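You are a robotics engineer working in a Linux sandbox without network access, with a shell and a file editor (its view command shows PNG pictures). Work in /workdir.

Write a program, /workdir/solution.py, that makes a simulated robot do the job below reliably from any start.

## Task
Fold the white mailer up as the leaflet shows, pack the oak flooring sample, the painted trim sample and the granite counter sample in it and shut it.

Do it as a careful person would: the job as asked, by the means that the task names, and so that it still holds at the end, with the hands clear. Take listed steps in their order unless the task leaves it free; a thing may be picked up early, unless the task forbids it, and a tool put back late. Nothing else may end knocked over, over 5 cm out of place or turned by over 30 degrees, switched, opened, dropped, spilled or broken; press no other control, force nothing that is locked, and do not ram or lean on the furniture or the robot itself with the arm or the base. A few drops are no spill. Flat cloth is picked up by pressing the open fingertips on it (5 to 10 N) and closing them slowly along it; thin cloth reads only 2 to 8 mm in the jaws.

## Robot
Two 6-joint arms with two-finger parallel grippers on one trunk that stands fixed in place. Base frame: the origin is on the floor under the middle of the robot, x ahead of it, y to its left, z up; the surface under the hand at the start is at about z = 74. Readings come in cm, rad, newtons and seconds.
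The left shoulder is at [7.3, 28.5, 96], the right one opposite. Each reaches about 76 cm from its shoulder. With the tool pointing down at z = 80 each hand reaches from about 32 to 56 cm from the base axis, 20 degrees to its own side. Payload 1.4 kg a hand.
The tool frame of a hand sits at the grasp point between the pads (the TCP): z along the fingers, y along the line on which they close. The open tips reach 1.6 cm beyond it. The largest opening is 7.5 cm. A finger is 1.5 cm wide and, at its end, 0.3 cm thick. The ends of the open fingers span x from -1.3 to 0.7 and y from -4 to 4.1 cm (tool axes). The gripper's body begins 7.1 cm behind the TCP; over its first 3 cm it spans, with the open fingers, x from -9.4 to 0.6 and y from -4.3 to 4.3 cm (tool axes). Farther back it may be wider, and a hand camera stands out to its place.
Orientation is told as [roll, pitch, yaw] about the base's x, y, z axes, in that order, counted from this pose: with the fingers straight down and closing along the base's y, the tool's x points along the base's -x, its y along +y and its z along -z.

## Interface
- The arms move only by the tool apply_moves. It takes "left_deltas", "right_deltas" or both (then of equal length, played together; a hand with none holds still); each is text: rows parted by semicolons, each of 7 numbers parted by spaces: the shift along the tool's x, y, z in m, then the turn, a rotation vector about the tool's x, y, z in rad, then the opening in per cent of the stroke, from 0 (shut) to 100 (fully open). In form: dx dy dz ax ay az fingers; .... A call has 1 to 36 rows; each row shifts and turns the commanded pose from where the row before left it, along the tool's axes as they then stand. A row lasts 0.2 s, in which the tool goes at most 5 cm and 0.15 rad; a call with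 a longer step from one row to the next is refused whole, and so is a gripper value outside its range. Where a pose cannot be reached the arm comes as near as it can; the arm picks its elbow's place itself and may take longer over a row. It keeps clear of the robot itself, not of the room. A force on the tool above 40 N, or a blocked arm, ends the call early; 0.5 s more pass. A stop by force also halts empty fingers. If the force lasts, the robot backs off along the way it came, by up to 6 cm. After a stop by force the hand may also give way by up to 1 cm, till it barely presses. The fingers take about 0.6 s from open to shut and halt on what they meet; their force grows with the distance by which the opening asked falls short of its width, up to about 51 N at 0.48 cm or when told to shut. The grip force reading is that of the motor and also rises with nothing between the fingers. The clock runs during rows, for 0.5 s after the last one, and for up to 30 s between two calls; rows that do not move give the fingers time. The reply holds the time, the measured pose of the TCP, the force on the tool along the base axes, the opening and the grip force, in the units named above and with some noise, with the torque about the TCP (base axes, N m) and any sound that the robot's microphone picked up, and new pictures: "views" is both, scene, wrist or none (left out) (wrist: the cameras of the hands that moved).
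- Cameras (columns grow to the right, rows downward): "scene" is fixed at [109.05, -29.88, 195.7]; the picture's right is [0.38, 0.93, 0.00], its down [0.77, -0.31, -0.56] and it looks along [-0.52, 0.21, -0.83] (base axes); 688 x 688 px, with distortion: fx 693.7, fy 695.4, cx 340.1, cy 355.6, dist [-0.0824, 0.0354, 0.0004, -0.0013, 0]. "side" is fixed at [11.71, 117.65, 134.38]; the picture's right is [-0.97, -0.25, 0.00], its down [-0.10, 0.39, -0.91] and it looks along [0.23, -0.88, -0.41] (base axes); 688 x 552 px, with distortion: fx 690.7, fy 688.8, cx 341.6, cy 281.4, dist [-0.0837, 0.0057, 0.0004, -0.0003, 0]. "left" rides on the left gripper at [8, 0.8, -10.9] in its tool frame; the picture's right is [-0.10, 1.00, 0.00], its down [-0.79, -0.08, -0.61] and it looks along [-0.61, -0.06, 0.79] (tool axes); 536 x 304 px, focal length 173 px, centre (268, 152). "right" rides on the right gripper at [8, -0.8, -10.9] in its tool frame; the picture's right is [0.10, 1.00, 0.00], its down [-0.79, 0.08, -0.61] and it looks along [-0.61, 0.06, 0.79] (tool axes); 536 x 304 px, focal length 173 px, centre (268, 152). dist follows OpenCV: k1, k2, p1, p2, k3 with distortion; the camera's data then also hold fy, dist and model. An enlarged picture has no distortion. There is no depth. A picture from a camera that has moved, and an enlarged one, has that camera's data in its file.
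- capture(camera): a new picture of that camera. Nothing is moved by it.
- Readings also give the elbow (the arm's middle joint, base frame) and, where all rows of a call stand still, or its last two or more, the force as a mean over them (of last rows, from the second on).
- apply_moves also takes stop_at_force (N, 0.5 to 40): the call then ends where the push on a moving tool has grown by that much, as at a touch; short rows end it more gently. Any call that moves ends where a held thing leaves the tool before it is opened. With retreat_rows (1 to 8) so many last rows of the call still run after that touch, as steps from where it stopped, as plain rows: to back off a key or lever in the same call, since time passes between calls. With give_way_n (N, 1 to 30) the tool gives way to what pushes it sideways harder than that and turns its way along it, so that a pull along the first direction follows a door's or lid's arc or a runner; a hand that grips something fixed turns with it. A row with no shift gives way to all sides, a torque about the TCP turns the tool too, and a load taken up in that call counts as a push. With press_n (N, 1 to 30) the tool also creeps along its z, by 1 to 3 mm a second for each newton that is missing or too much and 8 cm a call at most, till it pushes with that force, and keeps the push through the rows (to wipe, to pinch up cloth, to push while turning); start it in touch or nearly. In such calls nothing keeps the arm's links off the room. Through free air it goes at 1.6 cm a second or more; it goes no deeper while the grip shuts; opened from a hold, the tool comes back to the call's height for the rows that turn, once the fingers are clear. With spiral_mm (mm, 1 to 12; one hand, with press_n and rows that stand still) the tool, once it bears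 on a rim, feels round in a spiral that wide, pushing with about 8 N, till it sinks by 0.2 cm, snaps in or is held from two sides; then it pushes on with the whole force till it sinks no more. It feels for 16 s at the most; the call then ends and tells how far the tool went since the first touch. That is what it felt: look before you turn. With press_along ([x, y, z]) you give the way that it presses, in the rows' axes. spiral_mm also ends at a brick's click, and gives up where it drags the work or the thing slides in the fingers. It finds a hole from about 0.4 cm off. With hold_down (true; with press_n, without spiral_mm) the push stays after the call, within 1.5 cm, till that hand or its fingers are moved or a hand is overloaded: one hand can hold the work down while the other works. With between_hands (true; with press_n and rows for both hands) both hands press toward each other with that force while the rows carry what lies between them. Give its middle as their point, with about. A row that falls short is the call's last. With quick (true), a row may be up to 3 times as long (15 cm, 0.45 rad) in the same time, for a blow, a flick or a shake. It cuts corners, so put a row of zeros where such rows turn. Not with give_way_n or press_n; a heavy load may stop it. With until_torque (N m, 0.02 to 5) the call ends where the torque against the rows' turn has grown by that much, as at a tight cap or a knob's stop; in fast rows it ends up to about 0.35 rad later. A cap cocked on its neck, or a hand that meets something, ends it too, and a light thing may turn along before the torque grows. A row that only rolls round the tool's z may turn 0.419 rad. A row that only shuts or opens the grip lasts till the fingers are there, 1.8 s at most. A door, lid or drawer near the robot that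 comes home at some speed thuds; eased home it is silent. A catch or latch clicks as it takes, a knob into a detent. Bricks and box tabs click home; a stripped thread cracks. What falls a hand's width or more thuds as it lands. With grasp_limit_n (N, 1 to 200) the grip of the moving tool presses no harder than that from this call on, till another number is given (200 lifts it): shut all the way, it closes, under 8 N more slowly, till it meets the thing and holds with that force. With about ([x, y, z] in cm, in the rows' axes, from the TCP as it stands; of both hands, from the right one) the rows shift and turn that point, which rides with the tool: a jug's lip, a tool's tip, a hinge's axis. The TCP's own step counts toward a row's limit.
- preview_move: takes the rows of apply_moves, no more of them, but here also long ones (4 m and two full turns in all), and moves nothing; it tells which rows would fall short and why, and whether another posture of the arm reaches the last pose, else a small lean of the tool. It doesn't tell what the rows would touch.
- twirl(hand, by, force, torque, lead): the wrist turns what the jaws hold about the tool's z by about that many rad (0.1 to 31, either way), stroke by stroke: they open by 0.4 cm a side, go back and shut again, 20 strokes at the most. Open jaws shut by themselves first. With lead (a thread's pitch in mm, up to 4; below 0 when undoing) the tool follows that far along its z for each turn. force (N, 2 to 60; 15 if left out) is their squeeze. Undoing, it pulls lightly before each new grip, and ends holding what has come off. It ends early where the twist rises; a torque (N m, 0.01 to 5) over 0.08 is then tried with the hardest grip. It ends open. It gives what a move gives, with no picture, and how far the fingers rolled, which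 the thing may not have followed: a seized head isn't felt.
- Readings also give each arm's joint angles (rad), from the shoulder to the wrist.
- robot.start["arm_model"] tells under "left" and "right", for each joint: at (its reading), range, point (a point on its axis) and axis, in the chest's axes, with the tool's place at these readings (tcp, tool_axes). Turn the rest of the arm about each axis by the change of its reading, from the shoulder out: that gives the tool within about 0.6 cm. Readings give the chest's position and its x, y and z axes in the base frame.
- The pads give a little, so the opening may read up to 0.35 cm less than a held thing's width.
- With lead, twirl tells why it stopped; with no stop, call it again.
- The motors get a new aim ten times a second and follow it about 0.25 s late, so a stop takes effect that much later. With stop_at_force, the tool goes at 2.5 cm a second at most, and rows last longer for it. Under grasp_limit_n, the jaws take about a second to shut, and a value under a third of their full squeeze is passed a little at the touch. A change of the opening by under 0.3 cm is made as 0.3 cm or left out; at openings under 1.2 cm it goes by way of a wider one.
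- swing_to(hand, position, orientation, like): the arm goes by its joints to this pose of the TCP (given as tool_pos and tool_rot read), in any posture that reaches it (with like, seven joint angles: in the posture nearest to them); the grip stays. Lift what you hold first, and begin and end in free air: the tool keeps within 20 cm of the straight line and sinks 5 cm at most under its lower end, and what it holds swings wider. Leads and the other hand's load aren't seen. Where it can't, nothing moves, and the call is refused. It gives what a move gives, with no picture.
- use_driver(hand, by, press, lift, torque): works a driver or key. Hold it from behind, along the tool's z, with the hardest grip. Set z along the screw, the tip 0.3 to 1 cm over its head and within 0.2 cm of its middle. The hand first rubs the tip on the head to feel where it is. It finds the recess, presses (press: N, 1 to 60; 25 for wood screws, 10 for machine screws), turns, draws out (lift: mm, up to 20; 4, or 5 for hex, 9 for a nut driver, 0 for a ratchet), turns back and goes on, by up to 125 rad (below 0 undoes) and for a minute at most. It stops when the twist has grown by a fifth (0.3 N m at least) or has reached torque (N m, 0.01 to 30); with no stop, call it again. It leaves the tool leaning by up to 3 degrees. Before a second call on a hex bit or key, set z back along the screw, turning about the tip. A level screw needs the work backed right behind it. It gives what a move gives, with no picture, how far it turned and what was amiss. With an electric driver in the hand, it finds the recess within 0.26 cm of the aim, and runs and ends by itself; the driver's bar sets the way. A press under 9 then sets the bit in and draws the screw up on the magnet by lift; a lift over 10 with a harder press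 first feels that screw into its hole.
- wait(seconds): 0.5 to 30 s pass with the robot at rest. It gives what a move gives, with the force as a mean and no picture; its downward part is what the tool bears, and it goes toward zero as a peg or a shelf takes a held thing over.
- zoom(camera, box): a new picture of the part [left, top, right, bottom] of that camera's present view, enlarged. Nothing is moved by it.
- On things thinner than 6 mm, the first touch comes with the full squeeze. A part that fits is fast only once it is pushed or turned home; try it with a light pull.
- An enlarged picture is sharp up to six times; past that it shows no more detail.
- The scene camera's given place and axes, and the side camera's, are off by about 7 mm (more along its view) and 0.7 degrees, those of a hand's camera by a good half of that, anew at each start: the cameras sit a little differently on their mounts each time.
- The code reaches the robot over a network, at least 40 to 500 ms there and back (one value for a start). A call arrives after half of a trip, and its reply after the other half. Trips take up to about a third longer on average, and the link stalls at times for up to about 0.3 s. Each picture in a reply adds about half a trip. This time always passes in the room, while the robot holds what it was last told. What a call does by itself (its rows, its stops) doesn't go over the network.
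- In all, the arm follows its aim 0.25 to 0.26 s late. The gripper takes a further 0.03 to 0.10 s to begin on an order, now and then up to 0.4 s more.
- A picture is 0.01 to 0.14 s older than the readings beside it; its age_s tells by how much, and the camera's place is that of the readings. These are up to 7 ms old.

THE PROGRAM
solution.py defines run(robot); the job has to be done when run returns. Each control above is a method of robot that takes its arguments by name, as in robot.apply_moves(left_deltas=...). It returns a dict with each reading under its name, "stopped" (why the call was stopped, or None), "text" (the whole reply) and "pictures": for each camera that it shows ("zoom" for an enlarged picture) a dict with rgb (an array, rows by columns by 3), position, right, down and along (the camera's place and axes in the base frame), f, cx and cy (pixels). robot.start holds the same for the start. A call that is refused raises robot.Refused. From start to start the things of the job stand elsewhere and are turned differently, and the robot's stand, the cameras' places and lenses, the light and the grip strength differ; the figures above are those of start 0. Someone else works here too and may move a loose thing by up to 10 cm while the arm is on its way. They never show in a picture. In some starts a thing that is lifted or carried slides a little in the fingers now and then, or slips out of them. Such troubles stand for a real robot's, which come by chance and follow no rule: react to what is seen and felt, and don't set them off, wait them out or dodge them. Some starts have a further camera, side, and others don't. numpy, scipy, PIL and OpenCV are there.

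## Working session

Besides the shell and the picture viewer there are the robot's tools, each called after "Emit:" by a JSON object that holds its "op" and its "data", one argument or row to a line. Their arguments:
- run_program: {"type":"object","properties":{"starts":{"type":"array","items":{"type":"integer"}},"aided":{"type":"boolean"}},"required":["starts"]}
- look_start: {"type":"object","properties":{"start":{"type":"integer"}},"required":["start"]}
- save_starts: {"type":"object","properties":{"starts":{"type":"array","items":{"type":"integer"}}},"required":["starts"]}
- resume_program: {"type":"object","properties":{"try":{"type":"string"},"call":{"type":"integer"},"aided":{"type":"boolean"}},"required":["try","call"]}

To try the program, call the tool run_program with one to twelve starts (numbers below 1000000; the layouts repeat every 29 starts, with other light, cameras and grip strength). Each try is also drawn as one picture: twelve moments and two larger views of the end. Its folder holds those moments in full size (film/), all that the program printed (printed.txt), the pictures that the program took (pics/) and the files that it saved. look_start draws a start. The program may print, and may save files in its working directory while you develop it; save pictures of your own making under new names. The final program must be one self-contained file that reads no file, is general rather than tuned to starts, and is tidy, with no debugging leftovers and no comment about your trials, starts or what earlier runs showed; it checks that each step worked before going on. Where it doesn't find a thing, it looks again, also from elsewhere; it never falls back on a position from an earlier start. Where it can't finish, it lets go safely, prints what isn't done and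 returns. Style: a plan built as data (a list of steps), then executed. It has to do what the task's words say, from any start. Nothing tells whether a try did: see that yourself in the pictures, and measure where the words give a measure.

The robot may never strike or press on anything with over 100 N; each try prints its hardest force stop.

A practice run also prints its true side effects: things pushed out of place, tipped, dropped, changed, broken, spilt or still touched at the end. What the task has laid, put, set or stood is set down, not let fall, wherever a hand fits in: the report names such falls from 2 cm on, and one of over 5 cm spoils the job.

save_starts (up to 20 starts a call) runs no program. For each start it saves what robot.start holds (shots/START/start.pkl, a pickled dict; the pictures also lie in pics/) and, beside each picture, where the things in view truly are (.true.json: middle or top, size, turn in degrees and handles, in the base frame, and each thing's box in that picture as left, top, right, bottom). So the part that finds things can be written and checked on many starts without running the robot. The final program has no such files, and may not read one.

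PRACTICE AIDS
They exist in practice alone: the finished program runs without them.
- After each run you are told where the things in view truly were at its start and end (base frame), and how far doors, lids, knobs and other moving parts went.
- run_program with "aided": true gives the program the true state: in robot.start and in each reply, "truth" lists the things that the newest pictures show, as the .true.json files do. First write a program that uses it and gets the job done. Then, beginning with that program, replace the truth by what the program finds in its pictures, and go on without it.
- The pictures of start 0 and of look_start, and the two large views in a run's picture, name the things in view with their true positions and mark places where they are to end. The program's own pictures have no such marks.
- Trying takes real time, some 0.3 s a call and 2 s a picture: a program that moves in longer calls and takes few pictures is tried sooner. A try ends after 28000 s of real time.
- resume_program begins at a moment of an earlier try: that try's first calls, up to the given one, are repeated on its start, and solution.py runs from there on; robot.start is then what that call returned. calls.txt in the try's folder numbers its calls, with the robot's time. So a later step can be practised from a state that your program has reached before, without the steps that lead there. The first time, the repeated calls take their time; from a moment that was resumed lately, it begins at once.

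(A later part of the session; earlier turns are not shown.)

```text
truly, at the end (base frame, cm): white mailer middle [38.1, 1.1, 74.1], turned -91.0 degrees; oak flooring sample middle [38.9, 0.9, 75.1], turned -90.0 degrees; white mailer inside top [38.5, 1.1, 74.3], turned -91.0 degrees; painted trim sample middle [38.3, 0.7, 76.7], turned -91.0 degrees; granite counter sample middle [38.5, 0.9, 78.3], turned 93.0 degrees; white mailer right wall top middle [38.0, -7.9, 81.3], turned to 88.5 degrees (shut 90.0, open 0.0); white mailer left wall top middle [38.2, 10.1, 81.3], turned to 89.2 degrees (shut 90.0, open 0.0); white mailer right front ear middle [35.0, -7.9, 77.6], turned to 89.5 degrees (shut 90.0, open 0.0); white mailer left front ear middle [35.2, 10.1, 77.6], turned to 89.5 degrees (shut 90.0, open 0.0); white mailer right outer wall middle [38.0, -8.3, 77.7], turned to 89.6 degrees (shut 90.0, open 0.0); white mailer left outer wall middle [38.2, 10.4, 77.7], turned to 89.6 degrees (shut 90.0, open 0.0); white mailer right inner wall middle [38.0, -7.6, 77.8], turned to 91.0 degrees (shut 90.0, open 0.0); white mailer left inner wall middle [38.2, 9.7, 77.8], turned to 90.2 degrees (shut 90.0, open 0.0); white mailer right lid wing middle [38.2, -6.5, 78.5], turned to 103.2 degrees (shut 90.0, open 0.0); white mailer right back ear middle [41.0, -8.0, 77.5], turned to 89.5 degrees (shut 90.0, open 0.0); white mailer left lid wing middle [38.4, 8.9, 78.4], turned to 99.0 degrees (shut 90.0, open 0.0)
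truly, parts that move: white mailer left front ear turns from 90 (shut) to 0 (open) degrees: -0 at the start, -73.4 to 90.1 on the way, 89.5 at the end; white mailer front wall turns from 90 (shut) to 0 (open) degrees: -0 at the start, -0 to 159.8 on the way, 89.3 at the end; white mailer left outer wall turns from 90 (shut) to 0 (open) degrees: -0 at the start, -0 to 90.3 on the way, 89.6 at the end; white mailer left wall top turns from 90 (shut) to 0 (open) degrees: 0 at the start, 0 to 98.7 on the way, 89.2 at the end; white mailer left inner wall turns from 90 (shut) to 0 (open) degrees: 0 at the start, 0 to 111.4 on the way, 90.2 at the end; white mailer left back ear turns from 90 (shut) to 0 (open) degrees: 0 at the start, 0 to 92.3 on the way, 89.5 at the end; white mailer right front ear turns from 90 (shut) to 0 (open) degrees: -0 at the start, -73.4 to 90.1 on the way, 89.5 at the end; white mailer back wall turns from 90 (shut) to 0 (open) degrees: -0 at the start, -0.2 to 91.1 on the way, 91.1 at the end
The mailer is folded, packed and shut.

start 12: the program ran to its end; ended at 583 s after 404 calls; force stops 0; side effects: none; picture: runs/040_start12/film.png
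truly, at the start (base frame, cm): white mailer middle [43.0, -4.9, 74.1], turned -72.0 degrees; oak flooring sample middle [50.7, 34.4, 74.8], turned -176.0 degrees; white mailer inside top [43.4, -4.8, 74.3], turned -72.0 degrees; painted trim sample middle [67.7, -20.8, 74.8], turned 141.0 degrees; granite counter sample middle [55.3, -44.1, 74.8], turned -49.0 degrees; white mailer right front ear middle [38.1, -18.4, 74.1], turned to -0.0 degrees (shut 90.0, open 0.0); white mailer left front ear middle [31.2, 3.3, 74.1], turned to -0.0 degrees (shut 90.0, open 0.0); white mailer left wall top middle [37.9, 11.1, 74.1], turned to 0.0 degrees (shut 90.0, open 0.0); white mailer left outer wall middle [39.1, 7.4, 74.1], turned to -0.0 degrees (shut 90.0, open 0.0); white mailer left inner wall middle [36.8, 14.7, 74.1], turned to 0.0 degrees (shut 90.0, open 0.0); white mailer front wall middle [34.5, -7.6, 74.1], turned to 0.0 degrees (shut 90.0, open 0.0); white mailer right outer wall middle [47.0, -17.2, 74.1], turned to -0.0 degrees (shut 90.0, open 0.0); white mailer right wall top middle [48.1, -20.9, 74.1], turned to 0.0 degrees (shut 90.0, open 0.0); white mailer right inner wall middle [49.3, -24.5, 74.1], turned to 0.0 degrees (shut 90.0, open 0.0); white mailer left back ear middle [48.0, 8.6, 74.1], turned to 0.0 degrees (shut 90.0, open 0.0); white mailer right back ear middle [54.9, -13.1, 74.1], turned to 0.0 degrees (shut 90.0, open 0.0)
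truly, at the end (base frame, cm): white mailer middle [38.8, 0.2, 74.1], turned -92.0 degrees; oak flooring sample middle [39.6, 0.2, 75.1], turned 91.0 degrees; white mailer inside top [39.2, 0.1, 74.3], turned -92.0 degrees; painted trim sample middle [39.2, -0.1, 76.7], turned -93.0 degrees; granite counter sample middle [39.3, 0.2, 78.3], turned 88.0 degrees; white mailer left wall top middle [39.1, 9.2, 81.3], turned to 89.2 degrees (shut 90.0, open 0.0); white mailer left front ear middle [36.1, 9.3, 77.6], turned to 89.5 degrees (shut 90.0, open 0.0); white mailer right wall top middle [38.5, -8.9, 81.3], turned to 87.7 degrees (shut 90.0, open 0.0); white mailer left outer wall middle [39.1, 9.5, 77.7], turned to 89.6 degrees (shut 90.0, open 0.0); white mailer right front ear middle [35.5, -8.7, 77.6], turned to 89.5 degrees (shut 90.0, open 0.0); white mailer right outer wall middle [38.5, -9.2, 77.7], turned to 89.6 degrees (shut 90.0, open 0.0); white mailer left inner wall middle [39.1, 8.8, 77.8], turned to 90.2 degrees (shut 90.0, open 0.0); white mailer right inner wall middle [38.5, -8.5, 77.8], turned to 91.7 degrees (shut 90.0, open 0.0); white mailer left lid wing middle [39.3, 7.9, 78.4], turned to 99.0 degrees (shut 90.0, open 0.0); white mailer left back ear middle [42.0, 9.1, 77.5], turned to 89.5 degrees (shut 90.0, open 0.0); white mailer right lid wing middle [38.7, -7.4, 78.5], turned to 103.2 degrees (shut 90.0, open 0.0)
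truly, parts that move: white mailer right front ear turns from 90 (shut) to 0 (open) degrees: -0 at the start, -72.8 to 90 on the way, 89.5 at the end; white mailer left front ear turns from 90 (shut) to 0 (open) degrees: -0 at the start, -72.8 to 90 on the way, 89.5 at the end; white mailer left wall top turns from 90 (shut) to 0 (open) degrees: 0 at the start, 0 to 90.1 on the way, 89.2 at the end; white mailer left outer wall turns from 90 (shut) to 0 (open) degrees: -0 at the start, -0 to 90.4 on the way, 89.6 at the end; white mailer left inner wall turns from 90 (shut) to 0 (open) degrees: 0 at the start, 0 to 131.9 on the way, 90.2 at the end; white mailer front wall turns from 90 (shut) to 0 (open) degrees: 0 at the start, 0 to 159.7 on the way, 89.3 at the end; white mailer right outer wall turns from 90 (shut) to 0 (open) degrees: -0 at the start, -1.8 to 90.3 on the way, 89.6 at the end; white mailer right wall top turns from 90 (shut) to 0 (open) degrees: 0 at the start, 0 to 99 on the way, 87.7 at the end
The mailer is folded, packed and shut.

start 13: the program ran to its end; ended at 481 s after 360 calls; force stops 0; side effects: none; picture: runs/040_start13/film.png
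truly, at the start (base frame, cm): white mailer middle [39.1, -1.0, 74.1], turned -127.0 degrees; oak flooring sample middle [34.0, 29.0, 74.8], turned 166.0 degrees; white mailer inside top [39.4, -1.3, 74.3], turned -127.0 degrees; painted trim sample middle [47.8, -38.5, 74.8], turned 176.0 degrees; granite counter sample middle [30.4, -37.1, 74.8], turned 25.0 degrees; white mailer front wall middle [32.0, 4.4, 74.1], turned to 0.0 degrees (shut 90.0, open 0.0); white mailer right front ear middle [25.2, -4.7, 74.1], turned to -0.0 degrees (shut 90.0, open 0.0); white mailer right back ear middle [39.2, -15.4, 74.1], turned to 0.0 degrees (shut 90.0, open 0.0); white mailer right inner wall middle [26.6, -17.4, 74.1], turned to 0.0 degrees (shut 90.0, open 0.0); white mailer right wall top middle [28.9, -14.3, 74.1], turned to 0.0 degrees (shut 90.0, open 0.0); white mailer right lid wing middle [46.6, -20.4, 74.1], turned to 0.0 degrees (shut 90.0, open 0.0); white mailer right outer wall middle [31.2, -11.3, 74.1], turned to -0.0 degrees (shut 90.0, open 0.0); white mailer left front ear middle [39.0, 13.4, 74.1], turned to -0.0 degrees (shut 90.0, open 0.0); white mailer left outer wall middle [46.9, 9.2, 74.1], turned to -0.0 degrees (shut 90.0, open 0.0); white mailer back wall middle [46.2, -6.5, 74.1], turned to -0.0 degrees (shut 90.0, open 0.0); white mailer lid middle [53.2, -11.8, 74.1], turned to -0.0 degrees (shut 90.0, open 0.0)
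truly, at the end (base frame, cm): white mailer middle [37.6, 0.8, 74.1], turned -93.0 degrees; oak flooring sample middle [38.3, 1.6, 75.1], turned 86.0 degrees; white mailer inside top [38.0, 0.8, 74.3], turned -93.0 degrees; painted trim sample middle [38.0, 0.7, 76.7], turned -96.0 degrees; granite counter sample middle [37.6, 0.7, 78.3], turned 88.0 degrees; white mailer right wall top middle [37.1, -8.2, 81.3], turned to 88.5 degrees (shut 90.0, open 0.0); white mailer left wall top middle [38.1, 9.8, 81.3], turned to 90.0 degrees (shut 90.0, open 0.0); white mailer right front ear middle [34.1, -8.0, 77.6], turned to 89.5 degrees (shut 90.0, open 0.0); white mailer left front ear middle [35.1, 10.0, 77.6], turned to 89.5 degrees (shut 90.0, open 0.0); white mailer right outer wall middle [37.1, -8.5, 77.7], turned to 89.6 degrees (shut 90.0, open 0.0); white mailer right inner wall middle [37.1, -7.8, 77.8], turned to 90.9 degrees (shut 90.0, open 0.0); white mailer left outer wall middle [38.2, 10.2, 77.7], turned to 89.6 degrees (shut 90.0, open 0.0); white mailer right back ear middle [40.1, -8.3, 77.5], turned to 89.5 degrees (shut 90.0, open 0.0); white mailer right lid wing middle [37.4, -6.8, 78.5], turned to 103.2 degrees (shut 90.0, open 0.0); white mailer left inner wall middle [38.1, 9.5, 77.8], turned to 89.4 degrees (shut 90.0, open 0.0); white mailer left lid wing middle [38.3, 8.6, 78.4], turned to 99.7 degrees (shut 90.0, open 0.0)
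truly, parts that move: white mailer front wall turns from 90 (shut) to 0 (open) degrees: 0 at the start, 0 to 159.3 on the way, 89.3 at the end; white mailer right front ear turns from 90 (shut) to 0 (open) degrees: -0 at the start, -71.8 to 90 on the way, 89.5 at the end; white mailer right back ear turns from 90 (shut) to 0 (open) degrees: 0 at the start, 0 to 90.9 on the way, 89.5 at the end; white mailer right inner wall turns from 90 (shut) to 0 (open) degrees: 0 at the start, 0 to 132.7 on the way, 90.9 at the end; white mailer right wall top turns from 90 (shut) to 0 (open) degrees: 0 at the start, 0 to 89.9 on the way, 88.5 at the end; white mailer right lid wing turns from 90 (shut) to 0 (open) degrees: 0 at the start, -1.3 to 172 on the way, 103.2 at the end; white mailer right outer wall turns from 90 (shut) to 0 (open) degrees: -0 at the start, -1.4 to 90.4 on the way, 89.6 at the end; white mailer left front ear turns from 90 (shut) to 0 (open) degrees: -0 at the start, -71.8 to 90 on the way, 89.5 at the end
The mailer is folded, packed and shut.

start 17: the program ran to its end; ended at 481 s after 335 calls; force stops 0; side effects: none; picture: runs/040_start17/film.png
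truly, at the start (base frame, cm): white mailer middle [42.9, -3.2, 74.1], turned -88.0 degrees; oak flooring sample middle [37.0, 31.7, 74.8], turned -17.0 degrees; white mailer inside top [43.3, -3.2, 74.3], turned -88.0 degrees; painted trim sample middle [42.6, -41.2, 74.8], turned -92.0 degrees; granite counter sample middle [56.5, -27.8, 74.8], turned -4.0 degrees; white mailer left front ear middle [33.6, 7.8, 74.1], turned to -0.0 degrees (shut 90.0, open 0.0); white mailer front wall middle [34.0, -3.6, 74.1], turned to 0.0 degrees (shut 90.0, open 0.0); white mailer left outer wall middle [42.3, 9.7, 74.1], turned to -0.0 degrees (shut 90.0, open 0.0); white mailer left wall top middle [42.1, 13.6, 74.1], turned to 0.0 degrees (shut 90.0, open 0.0); white mailer left inner wall middle [42.0, 17.4, 74.1], turned to 0.0 degrees (shut 90.0, open 0.0); white mailer right front ear middle [34.6, -15.0, 74.1], turned to -0.0 degrees (shut 90.0, open 0.0); white mailer left back ear middle [51.2, 8.6, 74.1], turned to 0.0 degrees (shut 90.0, open 0.0); white mailer back wall middle [51.8, -2.8, 74.1], turned to -0.0 degrees (shut 90.0, open 0.0); white mailer right outer wall middle [43.4, -16.1, 74.1], turned to -0.0 degrees (shut 90.0, open 0.0); white mailer right wall top middle [43.6, -20.0, 74.1], turned to 0.0 degrees (shut 90.0, open 0.0); white mailer right back ear middle [52.2, -14.2, 74.1], turned to 0.0 degrees (shut 90.0, open 0.0)
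truly, at the end (base frame, cm): white mailer middle [39.2, 0.7, 74.1], turned -94.0 degrees; oak flooring sample middle [39.8, 0.8, 75.1], turned -92.0 degrees; white mailer inside top [39.6, 0.7, 74.3], turned -94.0 degrees; painted trim sample middle [39.4, 0.7, 76.7], turned 86.0 degrees; granite counter sample middle [39.4, 0.8, 78.3], turned 89.0 degrees; white mailer right wall top middle [38.5, -8.3, 81.3], turned to 81.7 degrees (shut 90.0, open 0.0); white mailer right front ear middle [35.5, -8.0, 77.6], turned to 89.5 degrees (shut 90.0, open 0.0); white mailer right outer wall middle [38.5, -8.6, 77.7], turned to 89.7 degrees (shut 90.0, open 0.0); white mailer left wall top middle [39.8, 9.7, 81.3], turned to 90.2 degrees (shut 90.0, open 0.0); white mailer left front ear middle [36.8, 9.9, 77.6], turned to 89.5 degrees (shut 90.0, open 0.0); white mailer right inner wall middle [38.6, -7.9, 77.9], turned to 97.7 degrees (shut 90.0, open 0.0); white mailer left outer wall middle [39.8, 10.1, 77.7], turned to 89.6 degrees (shut 90.0, open 0.0); white mailer right back ear middle [41.5, -8.5, 77.5], turned to 89.5 degrees (shut 90.0, open 0.0); white mailer right lid wing middle [38.8, -6.9, 78.5], turned to 103.2 degrees (shut 90.0, open 0.0); white mailer left inner wall middle [39.8, 9.4, 77.8], turned to 89.2 degrees (shut 90.0, open 0.0); white mailer left lid wing middle [39.9, 8.5, 78.4], turned to 99.5 degrees (shut 90.0, open 0.0)
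truly, parts that move: white mailer left front ear turns from 90 (shut) to 0 (open) degrees: -0 at the start, -71.2 to 90 on the way, 89.5 at the end; white mailer front wall turns from 90 (shut) to 0 (open) degrees: 0 at the start, 0 to 159.1 on the way, 89.3 at the end; white mailer left outer wall turns from 90 (shut) to 0 (open) degrees: -0 at the start, -0 to 90.3 on the way, 89.6 at the end; white mailer left wall top turns from 90 (shut) to 0 (open) degrees: 0 at the start, 0 to 97.8 on the way, 90.2 at the end; white mailer left inner wall turns from 90 (shut) to 0 (open) degrees: 0 at the start, 0 to 104.9 on the way, 89.2 at the end; white mailer right front ear turns from 90 (shut) to 0 (open) degrees: -0 at the start, -71.2 to 90.1 on the way, 89.5 at the end; white mailer left back ear turns from 90 (shut) to 0 (open) degrees: 0 at the start, 0 to 91.6 on the way, 89.5 at the end; white mailer back wall turns from 90 (shut) to 0 (open) degrees: -0 at the start, -0.1 to 91.1 on the way, 91.1 at the end
The mailer is folded, packed and shut.

start 20: the program ran to its end; ended at 293 s after 187 calls; force stops 0; side effects: none; picture: runs/040_start20/film.png
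truly, at the start (base frame, cm): white mailer middle [46.0, 8.7, 74.1], turned -79.0 degrees; oak flooring sample middle [53.7, 46.9, 74.8], turned -120.0 degrees; white mailer inside top [46.4, 8.7, 74.3], turned -79.0 degrees; painted trim sample middle [68.8, -13.9, 74.8], turned -134.0 degrees; granite counter sample middle [50.2, -25.3, 74.8], turned 18.0 degrees; white mailer left front ear middle [35.3, 18.2, 74.1], turned to -0.0 degrees (shut 90.0, open 0.0); white mailer front wall middle [37.3, 7.0, 74.1], turned to 0.0 degrees (shut 90.0, open 0.0); white mailer left outer wall middle [43.7, 21.3, 74.1], turned to -0.0 degrees (shut 90.0, open 0.0); white mailer left wall top middle [43.0, 25.2, 74.1], turned to 0.0 degrees (shut 90.0, open 0.0); white mailer left inner wall middle [42.3, 28.9, 74.1], turned to 0.0 degrees (shut 90.0, open 0.0); white mailer right front ear middle [39.5, -4.2, 74.1], turned to -0.0 degrees (shut 90.0, open 0.0); white mailer left back ear middle [52.6, 21.5, 74.1], turned to 0.0 degrees (shut 90.0, open 0.0); white mailer back wall middle [54.8, 10.3, 74.1], turned to -0.0 degrees (shut 90.0, open 0.0); white mailer right outer wall middle [48.4, -4.0, 74.1], turned to -0.0 degrees (shut 90.0, open 0.0); white mailer right wall top middle [49.1, -7.8, 74.1], turned to 0.0 degrees (shut 90.0, open 0.0); white mailer right back ear middle [56.8, -0.9, 74.1], turned to 0.0 degrees (shut 90.0, open 0.0)
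truly, at the end (base frame, cm): white mailer middle [39.5, 0.5, 74.3], turned -88.0 degrees; oak flooring sample middle [53.7, 46.9, 74.8], turned -120.0 degrees; white mailer inside top [39.9, 0.5, 74.4], turned -88.0 degrees; painted trim sample middle [56.6, -25.6, 74.8], turned 179.0 degrees; granite counter sample middle [48.7, -33.5, 74.8], turned 0.0 degrees; white mailer right inner wall middle [40.1, -19.2, 76.6], turned to 33.5 degrees (shut 90.0, open 0.0); white mailer right front ear middle [32.9, -10.5, 77.8], turned to -40.1 degrees (shut 90.0, open 0.0); white mailer left front ear middle [32.2, 11.1, 77.5], turned to -39.9 degrees (shut 90.0, open 0.0); white mailer right wall top middle [40.0, -16.3, 74.2], turned to 10.7 degrees (shut 90.0, open 0.0); white mailer right outer wall middle [39.9, -12.4, 74.2], turned to -2.1 degrees (shut 90.0, open 0.0); white mailer left inner wall middle [38.8, 20.5, 76.3], turned to 23.4 degrees (shut 90.0, open 0.0); white mailer right back ear middle [48.6, -8.1, 76.7], turned to 91.6 degrees (shut 90.0, open 0.0); white mailer left outer wall middle [39.0, 13.4, 74.2], turned to 0.5 degrees (shut 90.0, open 0.0); white mailer front wall middle [34.1, 0.3, 77.8], turned to 89.6 degrees (shut 90.0, open 0.0); white mailer left wall top middle [38.9, 17.3, 74.2], turned to 11.1 degrees (shut 90.0, open 0.0); white mailer left back ear middle [48.0, 9.8, 76.6], turned to 89.7 degrees (shut 90.0, open 0.0)
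truly, parts that move: white mailer left front ear turns from 90 (shut) to 0 (open) degrees: -0 at the start, -72.7 to 0.6 on the way, -39.9 at the end; white mailer front wall turns from 90 (shut) to 0 (open) degrees: 0 at the start, 0 to 159.6 on the way, 89.6 at the end; white mailer left outer wall turns from 90 (shut) to 0 (open) degrees: -0 at the start, -0 to 0.7 on the way, 0.5 at the end; white mailer left wall top turns from 90 (shut) to 0 (open) degrees: 0 at the start, 0 to 11.1 on the way, 11.1 at the end; white mailer left inner wall turns from 90 (shut) to 0 (open) degrees: 0 at the start, 0 to 23.5 on the way, 23.4 at the end; white mailer right front ear turns from 90 (shut) to 0 (open) degrees: -0 at the start, -72.7 to 1.3 on the way, -40.1 at the end; white mailer left back ear turns from 90 (shut) to 0 (open) degrees: 0 at the start, 0 to 90.3 on the way, 89.7 at the end; white mailer back wall turns from 90 (shut) to 0 (open) degrees: -0 at the start, -0.2 to 0.1 on the way, -0 at the end
Could not fold the right front ear in: the ear springs back. Not done: fold the right front ear in; fold the left front ear in; raise the back wall; roll the left side over and lock it; roll the right side over and lock it; stand the box free; pack the oak flooring sample; pack the painted trim sample; pack the granite counter sample; fold the tuck; fold the wings; shut the lid.

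start 22: the program ran to its end; ended at 566 s after 398 calls; force stops 0; side effects: none; picture: runs/040_start22/film.png
truly, at the start (base frame, cm): white mailer middle [42.2, 9.3, 74.1], turned -109.0 degrees; oak flooring sample middle [45.5, 39.2, 74.8], turned -1.0 degrees; white mailer inside top [42.6, 9.2, 74.3], turned -109.0 degrees; painted trim sample middle [53.0, -21.1, 74.8], turned -130.0 degrees; granite counter sample middle [40.0, -25.9, 74.8], turned -8.0 degrees; white mailer right inner wall middle [35.4, -10.1, 74.1], turned to 0.0 degrees (shut 90.0, open 0.0); white mailer right wall top middle [36.6, -6.5, 74.1], turned to 0.0 degrees (shut 90.0, open 0.0); white mailer right outer wall middle [37.9, -2.9, 74.1], turned to -0.0 degrees (shut 90.0, open 0.0); white mailer right front ear middle [30.1, 1.5, 74.1], turned to -0.0 degrees (shut 90.0, open 0.0); white mailer front wall middle [33.8, 12.3, 74.1], turned to 0.0 degrees (shut 90.0, open 0.0); white mailer right back ear middle [46.7, -4.4, 74.1], turned to 0.0 degrees (shut 90.0, open 0.0); white mailer left front ear middle [37.7, 23.0, 74.1], turned to -0.0 degrees (shut 90.0, open 0.0); white mailer left outer wall middle [46.5, 21.5, 74.1], turned to -0.0 degrees (shut 90.0, open 0.0); white mailer left wall top middle [47.8, 25.1, 74.1], turned to 0.0 degrees (shut 90.0, open 0.0); white mailer right lid wing middle [55.3, -6.8, 74.1], turned to 0.0 degrees (shut 90.0, open 0.0); white mailer back wall middle [50.7, 6.3, 74.1], turned to -0.0 degrees (shut 90.0, open 0.0)
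truly, at the end (base frame, cm): white mailer middle [38.7, -0.1, 74.1], turned -96.0 degrees; oak flooring sample middle [39.8, 0.4, 75.1], turned -96.0 degrees; white mailer inside top [39.1, -0.2, 74.3], turned -96.0 degrees; painted trim sample middle [39.0, -0.4, 76.7], turned -97.0 degrees; granite counter sample middle [39.1, -0.9, 78.3], turned 85.0 degrees; white mailer right wall top middle [37.7, -9.1, 81.3], turned to 82.4 degrees (shut 90.0, open 0.0); white mailer left front ear middle [36.7, 9.2, 77.6], turned to 89.5 degrees (shut 90.0, open 0.0); white mailer left wall top middle [39.7, 8.9, 81.3], turned to 89.4 degrees (shut 90.0, open 0.0); white mailer right front ear middle [34.7, -8.7, 77.6], turned to 89.5 degrees (shut 90.0, open 0.0); white mailer right outer wall middle [37.7, -9.4, 77.7], turned to 89.7 degrees (shut 90.0, open 0.0); white mailer left outer wall middle [39.8, 9.2, 77.7], turned to 89.6 degrees (shut 90.0, open 0.0); white mailer right inner wall middle [37.8, -8.7, 77.8], turned to 97.0 degrees (shut 90.0, open 0.0); white mailer left inner wall middle [39.7, 8.5, 77.8], turned to 90.0 degrees (shut 90.0, open 0.0); white mailer right back ear middle [40.7, -9.4, 77.5], turned to 89.5 degrees (shut 90.0, open 0.0); white mailer right lid wing middle [38.1, -7.7, 78.5], turned to 103.2 degrees (shut 90.0, open 0.0); white mailer left lid wing middle [39.8, 7.6, 78.4], turned to 99.7 degrees (shut 90.0, open 0.0)
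truly, parts that move: white mailer right inner wall turns from 90 (shut) to 0 (open) degrees: 0 at the start, -0.1 to 131.8 on the way, 97 at the end; white mailer right wall top turns from 90 (shut) to 0 (open) degrees: 0 at the start, 0 to 83.6 on the way, 82.4 at the end; white mailer right outer wall turns from 90 (shut) to 0 (open) degrees: -0 at the start, -2.2 to 90.4 on the way, 89.7 at the end; white mailer right front ear turns from 90 (shut) to 0 (open) degrees: -0 at the start, -70.8 to 90 on the way, 89.5 at the end; white mailer front wall turns from 90 (shut) to 0 (open) degrees: 0 at the start, 0 to 159 on the way, 89.3 at the end; white mailer right back ear turns from 90 (shut) to 0 (open) degrees: 0 at the start, 0 to 92.5 on the way, 89.5 at the end; white mailer left front ear turns from 90 (shut) to 0 (open) degrees: -0 at the start, -70.8 to 90 on the way, 89.5 at the end; white mailer left outer wall turns from 90 (shut) to 0 (open) degrees: -0 at the start, -0 to 90.4 on the way, 89.6 at the end
The mailer is folded, packed and shut.

start 26: the program ran to its end; ended at 583 s after 349 calls; force stops 0; side effects: none; picture: runs/040_start26/film.png
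truly, at the start (base frame, cm): white mailer middle [38.7, 8.5, 74.1], turned -105.0 degrees; oak flooring sample middle [39.5, 41.3, 74.8], turned -145.0 degrees; white mailer inside top [39.1, 8.4, 74.3], turned -105.0 degrees; painted trim sample middle [46.5, -34.6, 74.8], turned -25.0 degrees; granite counter sample middle [49.1, -20.1, 74.8], turned 134.0 degrees; white mailer right inner wall middle [33.3, -11.4, 74.1], turned to 0.0 degrees (shut 90.0, open 0.0); white mailer right wall top middle [34.3, -7.7, 74.1], turned to 0.0 degrees (shut 90.0, open 0.0); white mailer right outer wall middle [35.4, -4.0, 74.1], turned to -0.0 degrees (shut 90.0, open 0.0); white mailer right front ear middle [27.2, -0.2, 74.1], turned to -0.0 degrees (shut 90.0, open 0.0); white mailer right back ear middle [44.2, -4.8, 74.1], turned to 0.0 degrees (shut 90.0, open 0.0); white mailer front wall middle [30.1, 10.8, 74.1], turned to 0.0 degrees (shut 90.0, open 0.0); white mailer left front ear middle [33.2, 21.8, 74.1], turned to -0.0 degrees (shut 90.0, open 0.0); white mailer left outer wall middle [42.1, 20.9, 74.1], turned to -0.0 degrees (shut 90.0, open 0.0); white mailer left wall top middle [43.1, 24.7, 74.1], turned to 0.0 degrees (shut 90.0, open 0.0); white mailer right lid wing middle [53.0, -6.6, 74.1], turned to 0.0 degrees (shut 90.0, open 0.0); white mailer left inner wall middle [44.1, 28.3, 74.1], turned to 0.0 degrees (shut 90.0, open 0.0)
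truly, at the end (base frame, cm): white mailer middle [38.2, 1.1, 74.1], turned -91.0 degrees; oak flooring sample middle [38.4, 1.2, 75.1], turned 89.0 degrees; white mailer inside top [38.6, 1.1, 74.3], turned -91.0 degrees; painted trim sample middle [38.2, 1.0, 76.7], turned 89.0 degrees; granite counter sample middle [38.6, 0.7, 78.3], turned -88.0 degrees; white mailer right wall top middle [38.0, -7.9, 81.3], turned to 88.7 degrees (shut 90.0, open 0.0); white mailer left wall top middle [38.4, 10.1, 81.3], turned to 89.1 degrees (shut 90.0, open 0.0); white mailer left front ear middle [35.4, 10.2, 77.6], turned to 89.5 degrees (shut 90.0, open 0.0); white mailer right front ear middle [34.9, -7.8, 77.6], turned to 89.5 degrees (shut 90.0, open 0.0); white mailer right outer wall middle [37.9, -8.2, 77.7], turned to 89.6 degrees (shut 90.0, open 0.0); white mailer left outer wall middle [38.4, 10.5, 77.7], turned to 89.6 degrees (shut 90.0, open 0.0); white mailer right inner wall middle [38.0, -7.5, 77.8], turned to 90.7 degrees (shut 90.0, open 0.0); white mailer left inner wall middle [38.4, 9.8, 77.8], turned to 90.3 degrees (shut 90.0, open 0.0); white mailer right back ear middle [40.9, -8.0, 77.5], turned to 89.5 degrees (shut 90.0, open 0.0); white mailer right lid wing middle [38.2, -6.5, 78.5], turned to 103.2 degrees (shut 90.0, open 0.0); white mailer left lid wing middle [38.6, 8.9, 78.4], turned to 99.8 degrees (shut 90.0, open 0.0)
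truly, parts that move: white mailer right inner wall turns from 90 (shut) to 0 (open) degrees: 0 at the start, 0 to 132.7 on the way, 90.7 at the end; white mailer right wall top turns from 90 (shut) to 0 (open) degrees: 0 at the start, 0 to 90 on the way, 88.7 at the end; white mailer right outer wall turns from 90 (shut) to 0 (open) degrees: -0 at the start, -2.5 to 90.4 on the way, 89.6 at the end; white mailer right front ear turns from 90 (shut) to 0 (open) degrees: -0 at the start, -72.9 to 90 on the way, 89.5 at the end; white mailer right back ear turns from 90 (shut) to 0 (open) degrees: 0 at the start, 0 to 92.1 on the way, 89.5 at the end; white mailer front wall turns from 90 (shut) to 0 (open) degrees: 0 at the start, 0 to 159.7 on the way, 89.3 at the end; white mailer left front ear turns from 90 (shut) to 0 (open) degrees: -0 at the start, -72.9 to 90 on the way, 89.5 at the end; white mailer left outer wall turns from 90 (shut) to 0 (open) degrees: -0 at the start, -0 to 90.3 on the way, 89.6 at the end
The mailer is folded, packed and shut.
```

```bash
cd /workdir; ls dev dev/src; wc -l dev/src/*; for s in 2 4 6 7 8 11 12 13 17 20 22 26; do echo "== $s"; grep -E "TROUBLE|LOST|NONE|tilt" runs/040_start$s/log.txt | head -20; done
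```

```text
dev:
A.txt
B.txt
C.txt
a.py
b.py
base.py
blank.py
build.sh
c.py
calib.py
calls.py
cl.py
coll.py
coll2.py
coll3.py
coll4.py
coll5.py
coll6.py
d1.py
dr.py
e.py
edges.py
exp
fithand.py
fitk.py
fs.py
ft.py
hk.py
hp.py
hs.py
kin.py
l14.py
lay.py
lg.sh
lv.py
mont.py
nd.py
oh.py
pk.py
pre.py
r1.py
rectall.py
rectbase.py
rest.py
resume.py
rho.py
sag.py
sag2.py
seat.py
seat2.py
seat3.py
sim.py
src
st
static.py
t.py
tk.py
top.py
v.py
vlib.py
w.py

dev/src:
10_model.py
20_arm.py
25_view.py
30_eyes.py
40_hands.py
45_samples.py
50_steps.py
60_plan.py
  124 dev/src/10_model.py
  200 dev/src/20_arm.py
  228 dev/src/25_view.py
  275 dev/src/30_eyes.py
  211 dev/src/40_hands.py
  268 dev/src/45_samples.py
  473 dev/src/50_steps.py
   47 dev/src/60_plan.py
 1826 total
== 2
== 4
== 6
== 7
== 8
== 11
== 12
  TROUBLE the tabs do not click home @ lock_side>seat_side call 215 | l tip [2.  8.5 2.4] gap 2.36 F [ 1.2 -2.2  2.6] | r tip [3.  9.2 3.9] gap 0.21 F [-3.  -0.5  9.9]
== 13
== 17
== 20
  TROUBLE the ear springs back @ fold_front_ear call 148 | l tip [-5.4  5.3  5.5] gap 0.26 F [1.2 1.  8.3] | r tip [-2.6 12.  10.3] gap 0.00 F [-0.9  1.7 -2.6]
  TROUBLE the ear springs back @ fold_front_ear call 160 | l tip [-5.4  5.3  5.5] gap 0.26 F [0.3 0.3 8.3] | r tip [-2.9 12.  10.3] gap 0.00 F [-0.8 -0.5 -3. ]
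  TROUBLE the ear springs back @ fold_front_ear call 172 | l tip [-5.4  5.3  5.6] gap 0.26 F [1.  0.6 8.3] | r tip [-2.7 12.  10.4] gap 0.00 F [-1.7  1.4 -1.6]
  TROUBLE the ear springs back @ fold_front_ear call 184 | l tip [-5.4  5.3  5.6] gap 0.26 F [0.1 1.2 7.9] | r tip [-2.8 11.9 10.2] gap 0.00 F [ 2.9 -0.4 -1.1]
== 22
  TROUBLE stopped in row 5 (left hand): the held thing left the tool; the commanded pose is now the measured one @ pack>lay_in>convey>move>move call 255 | l tip [ 6.9 37.8  2.6] gap 0.00 F [-1.4 -1.2  0.4] | r tip [-11.   36.9  16.4] gap 7.50 F [-0.2  0.1 -1.3]
  TROUBLE stopped in row 21 (right hand): the held thing left the tool; the commanded pose is now the measured one @ pack>lay_in>convey>move>move call 300 | l tip [-10.7  37.1  16.1] gap 7.50 F [-1.6 -0.3 -0.9] | r tip [-0.9 19.8  2.9] gap 0.00 F [1.9 1.2 0.2]
== 26
```

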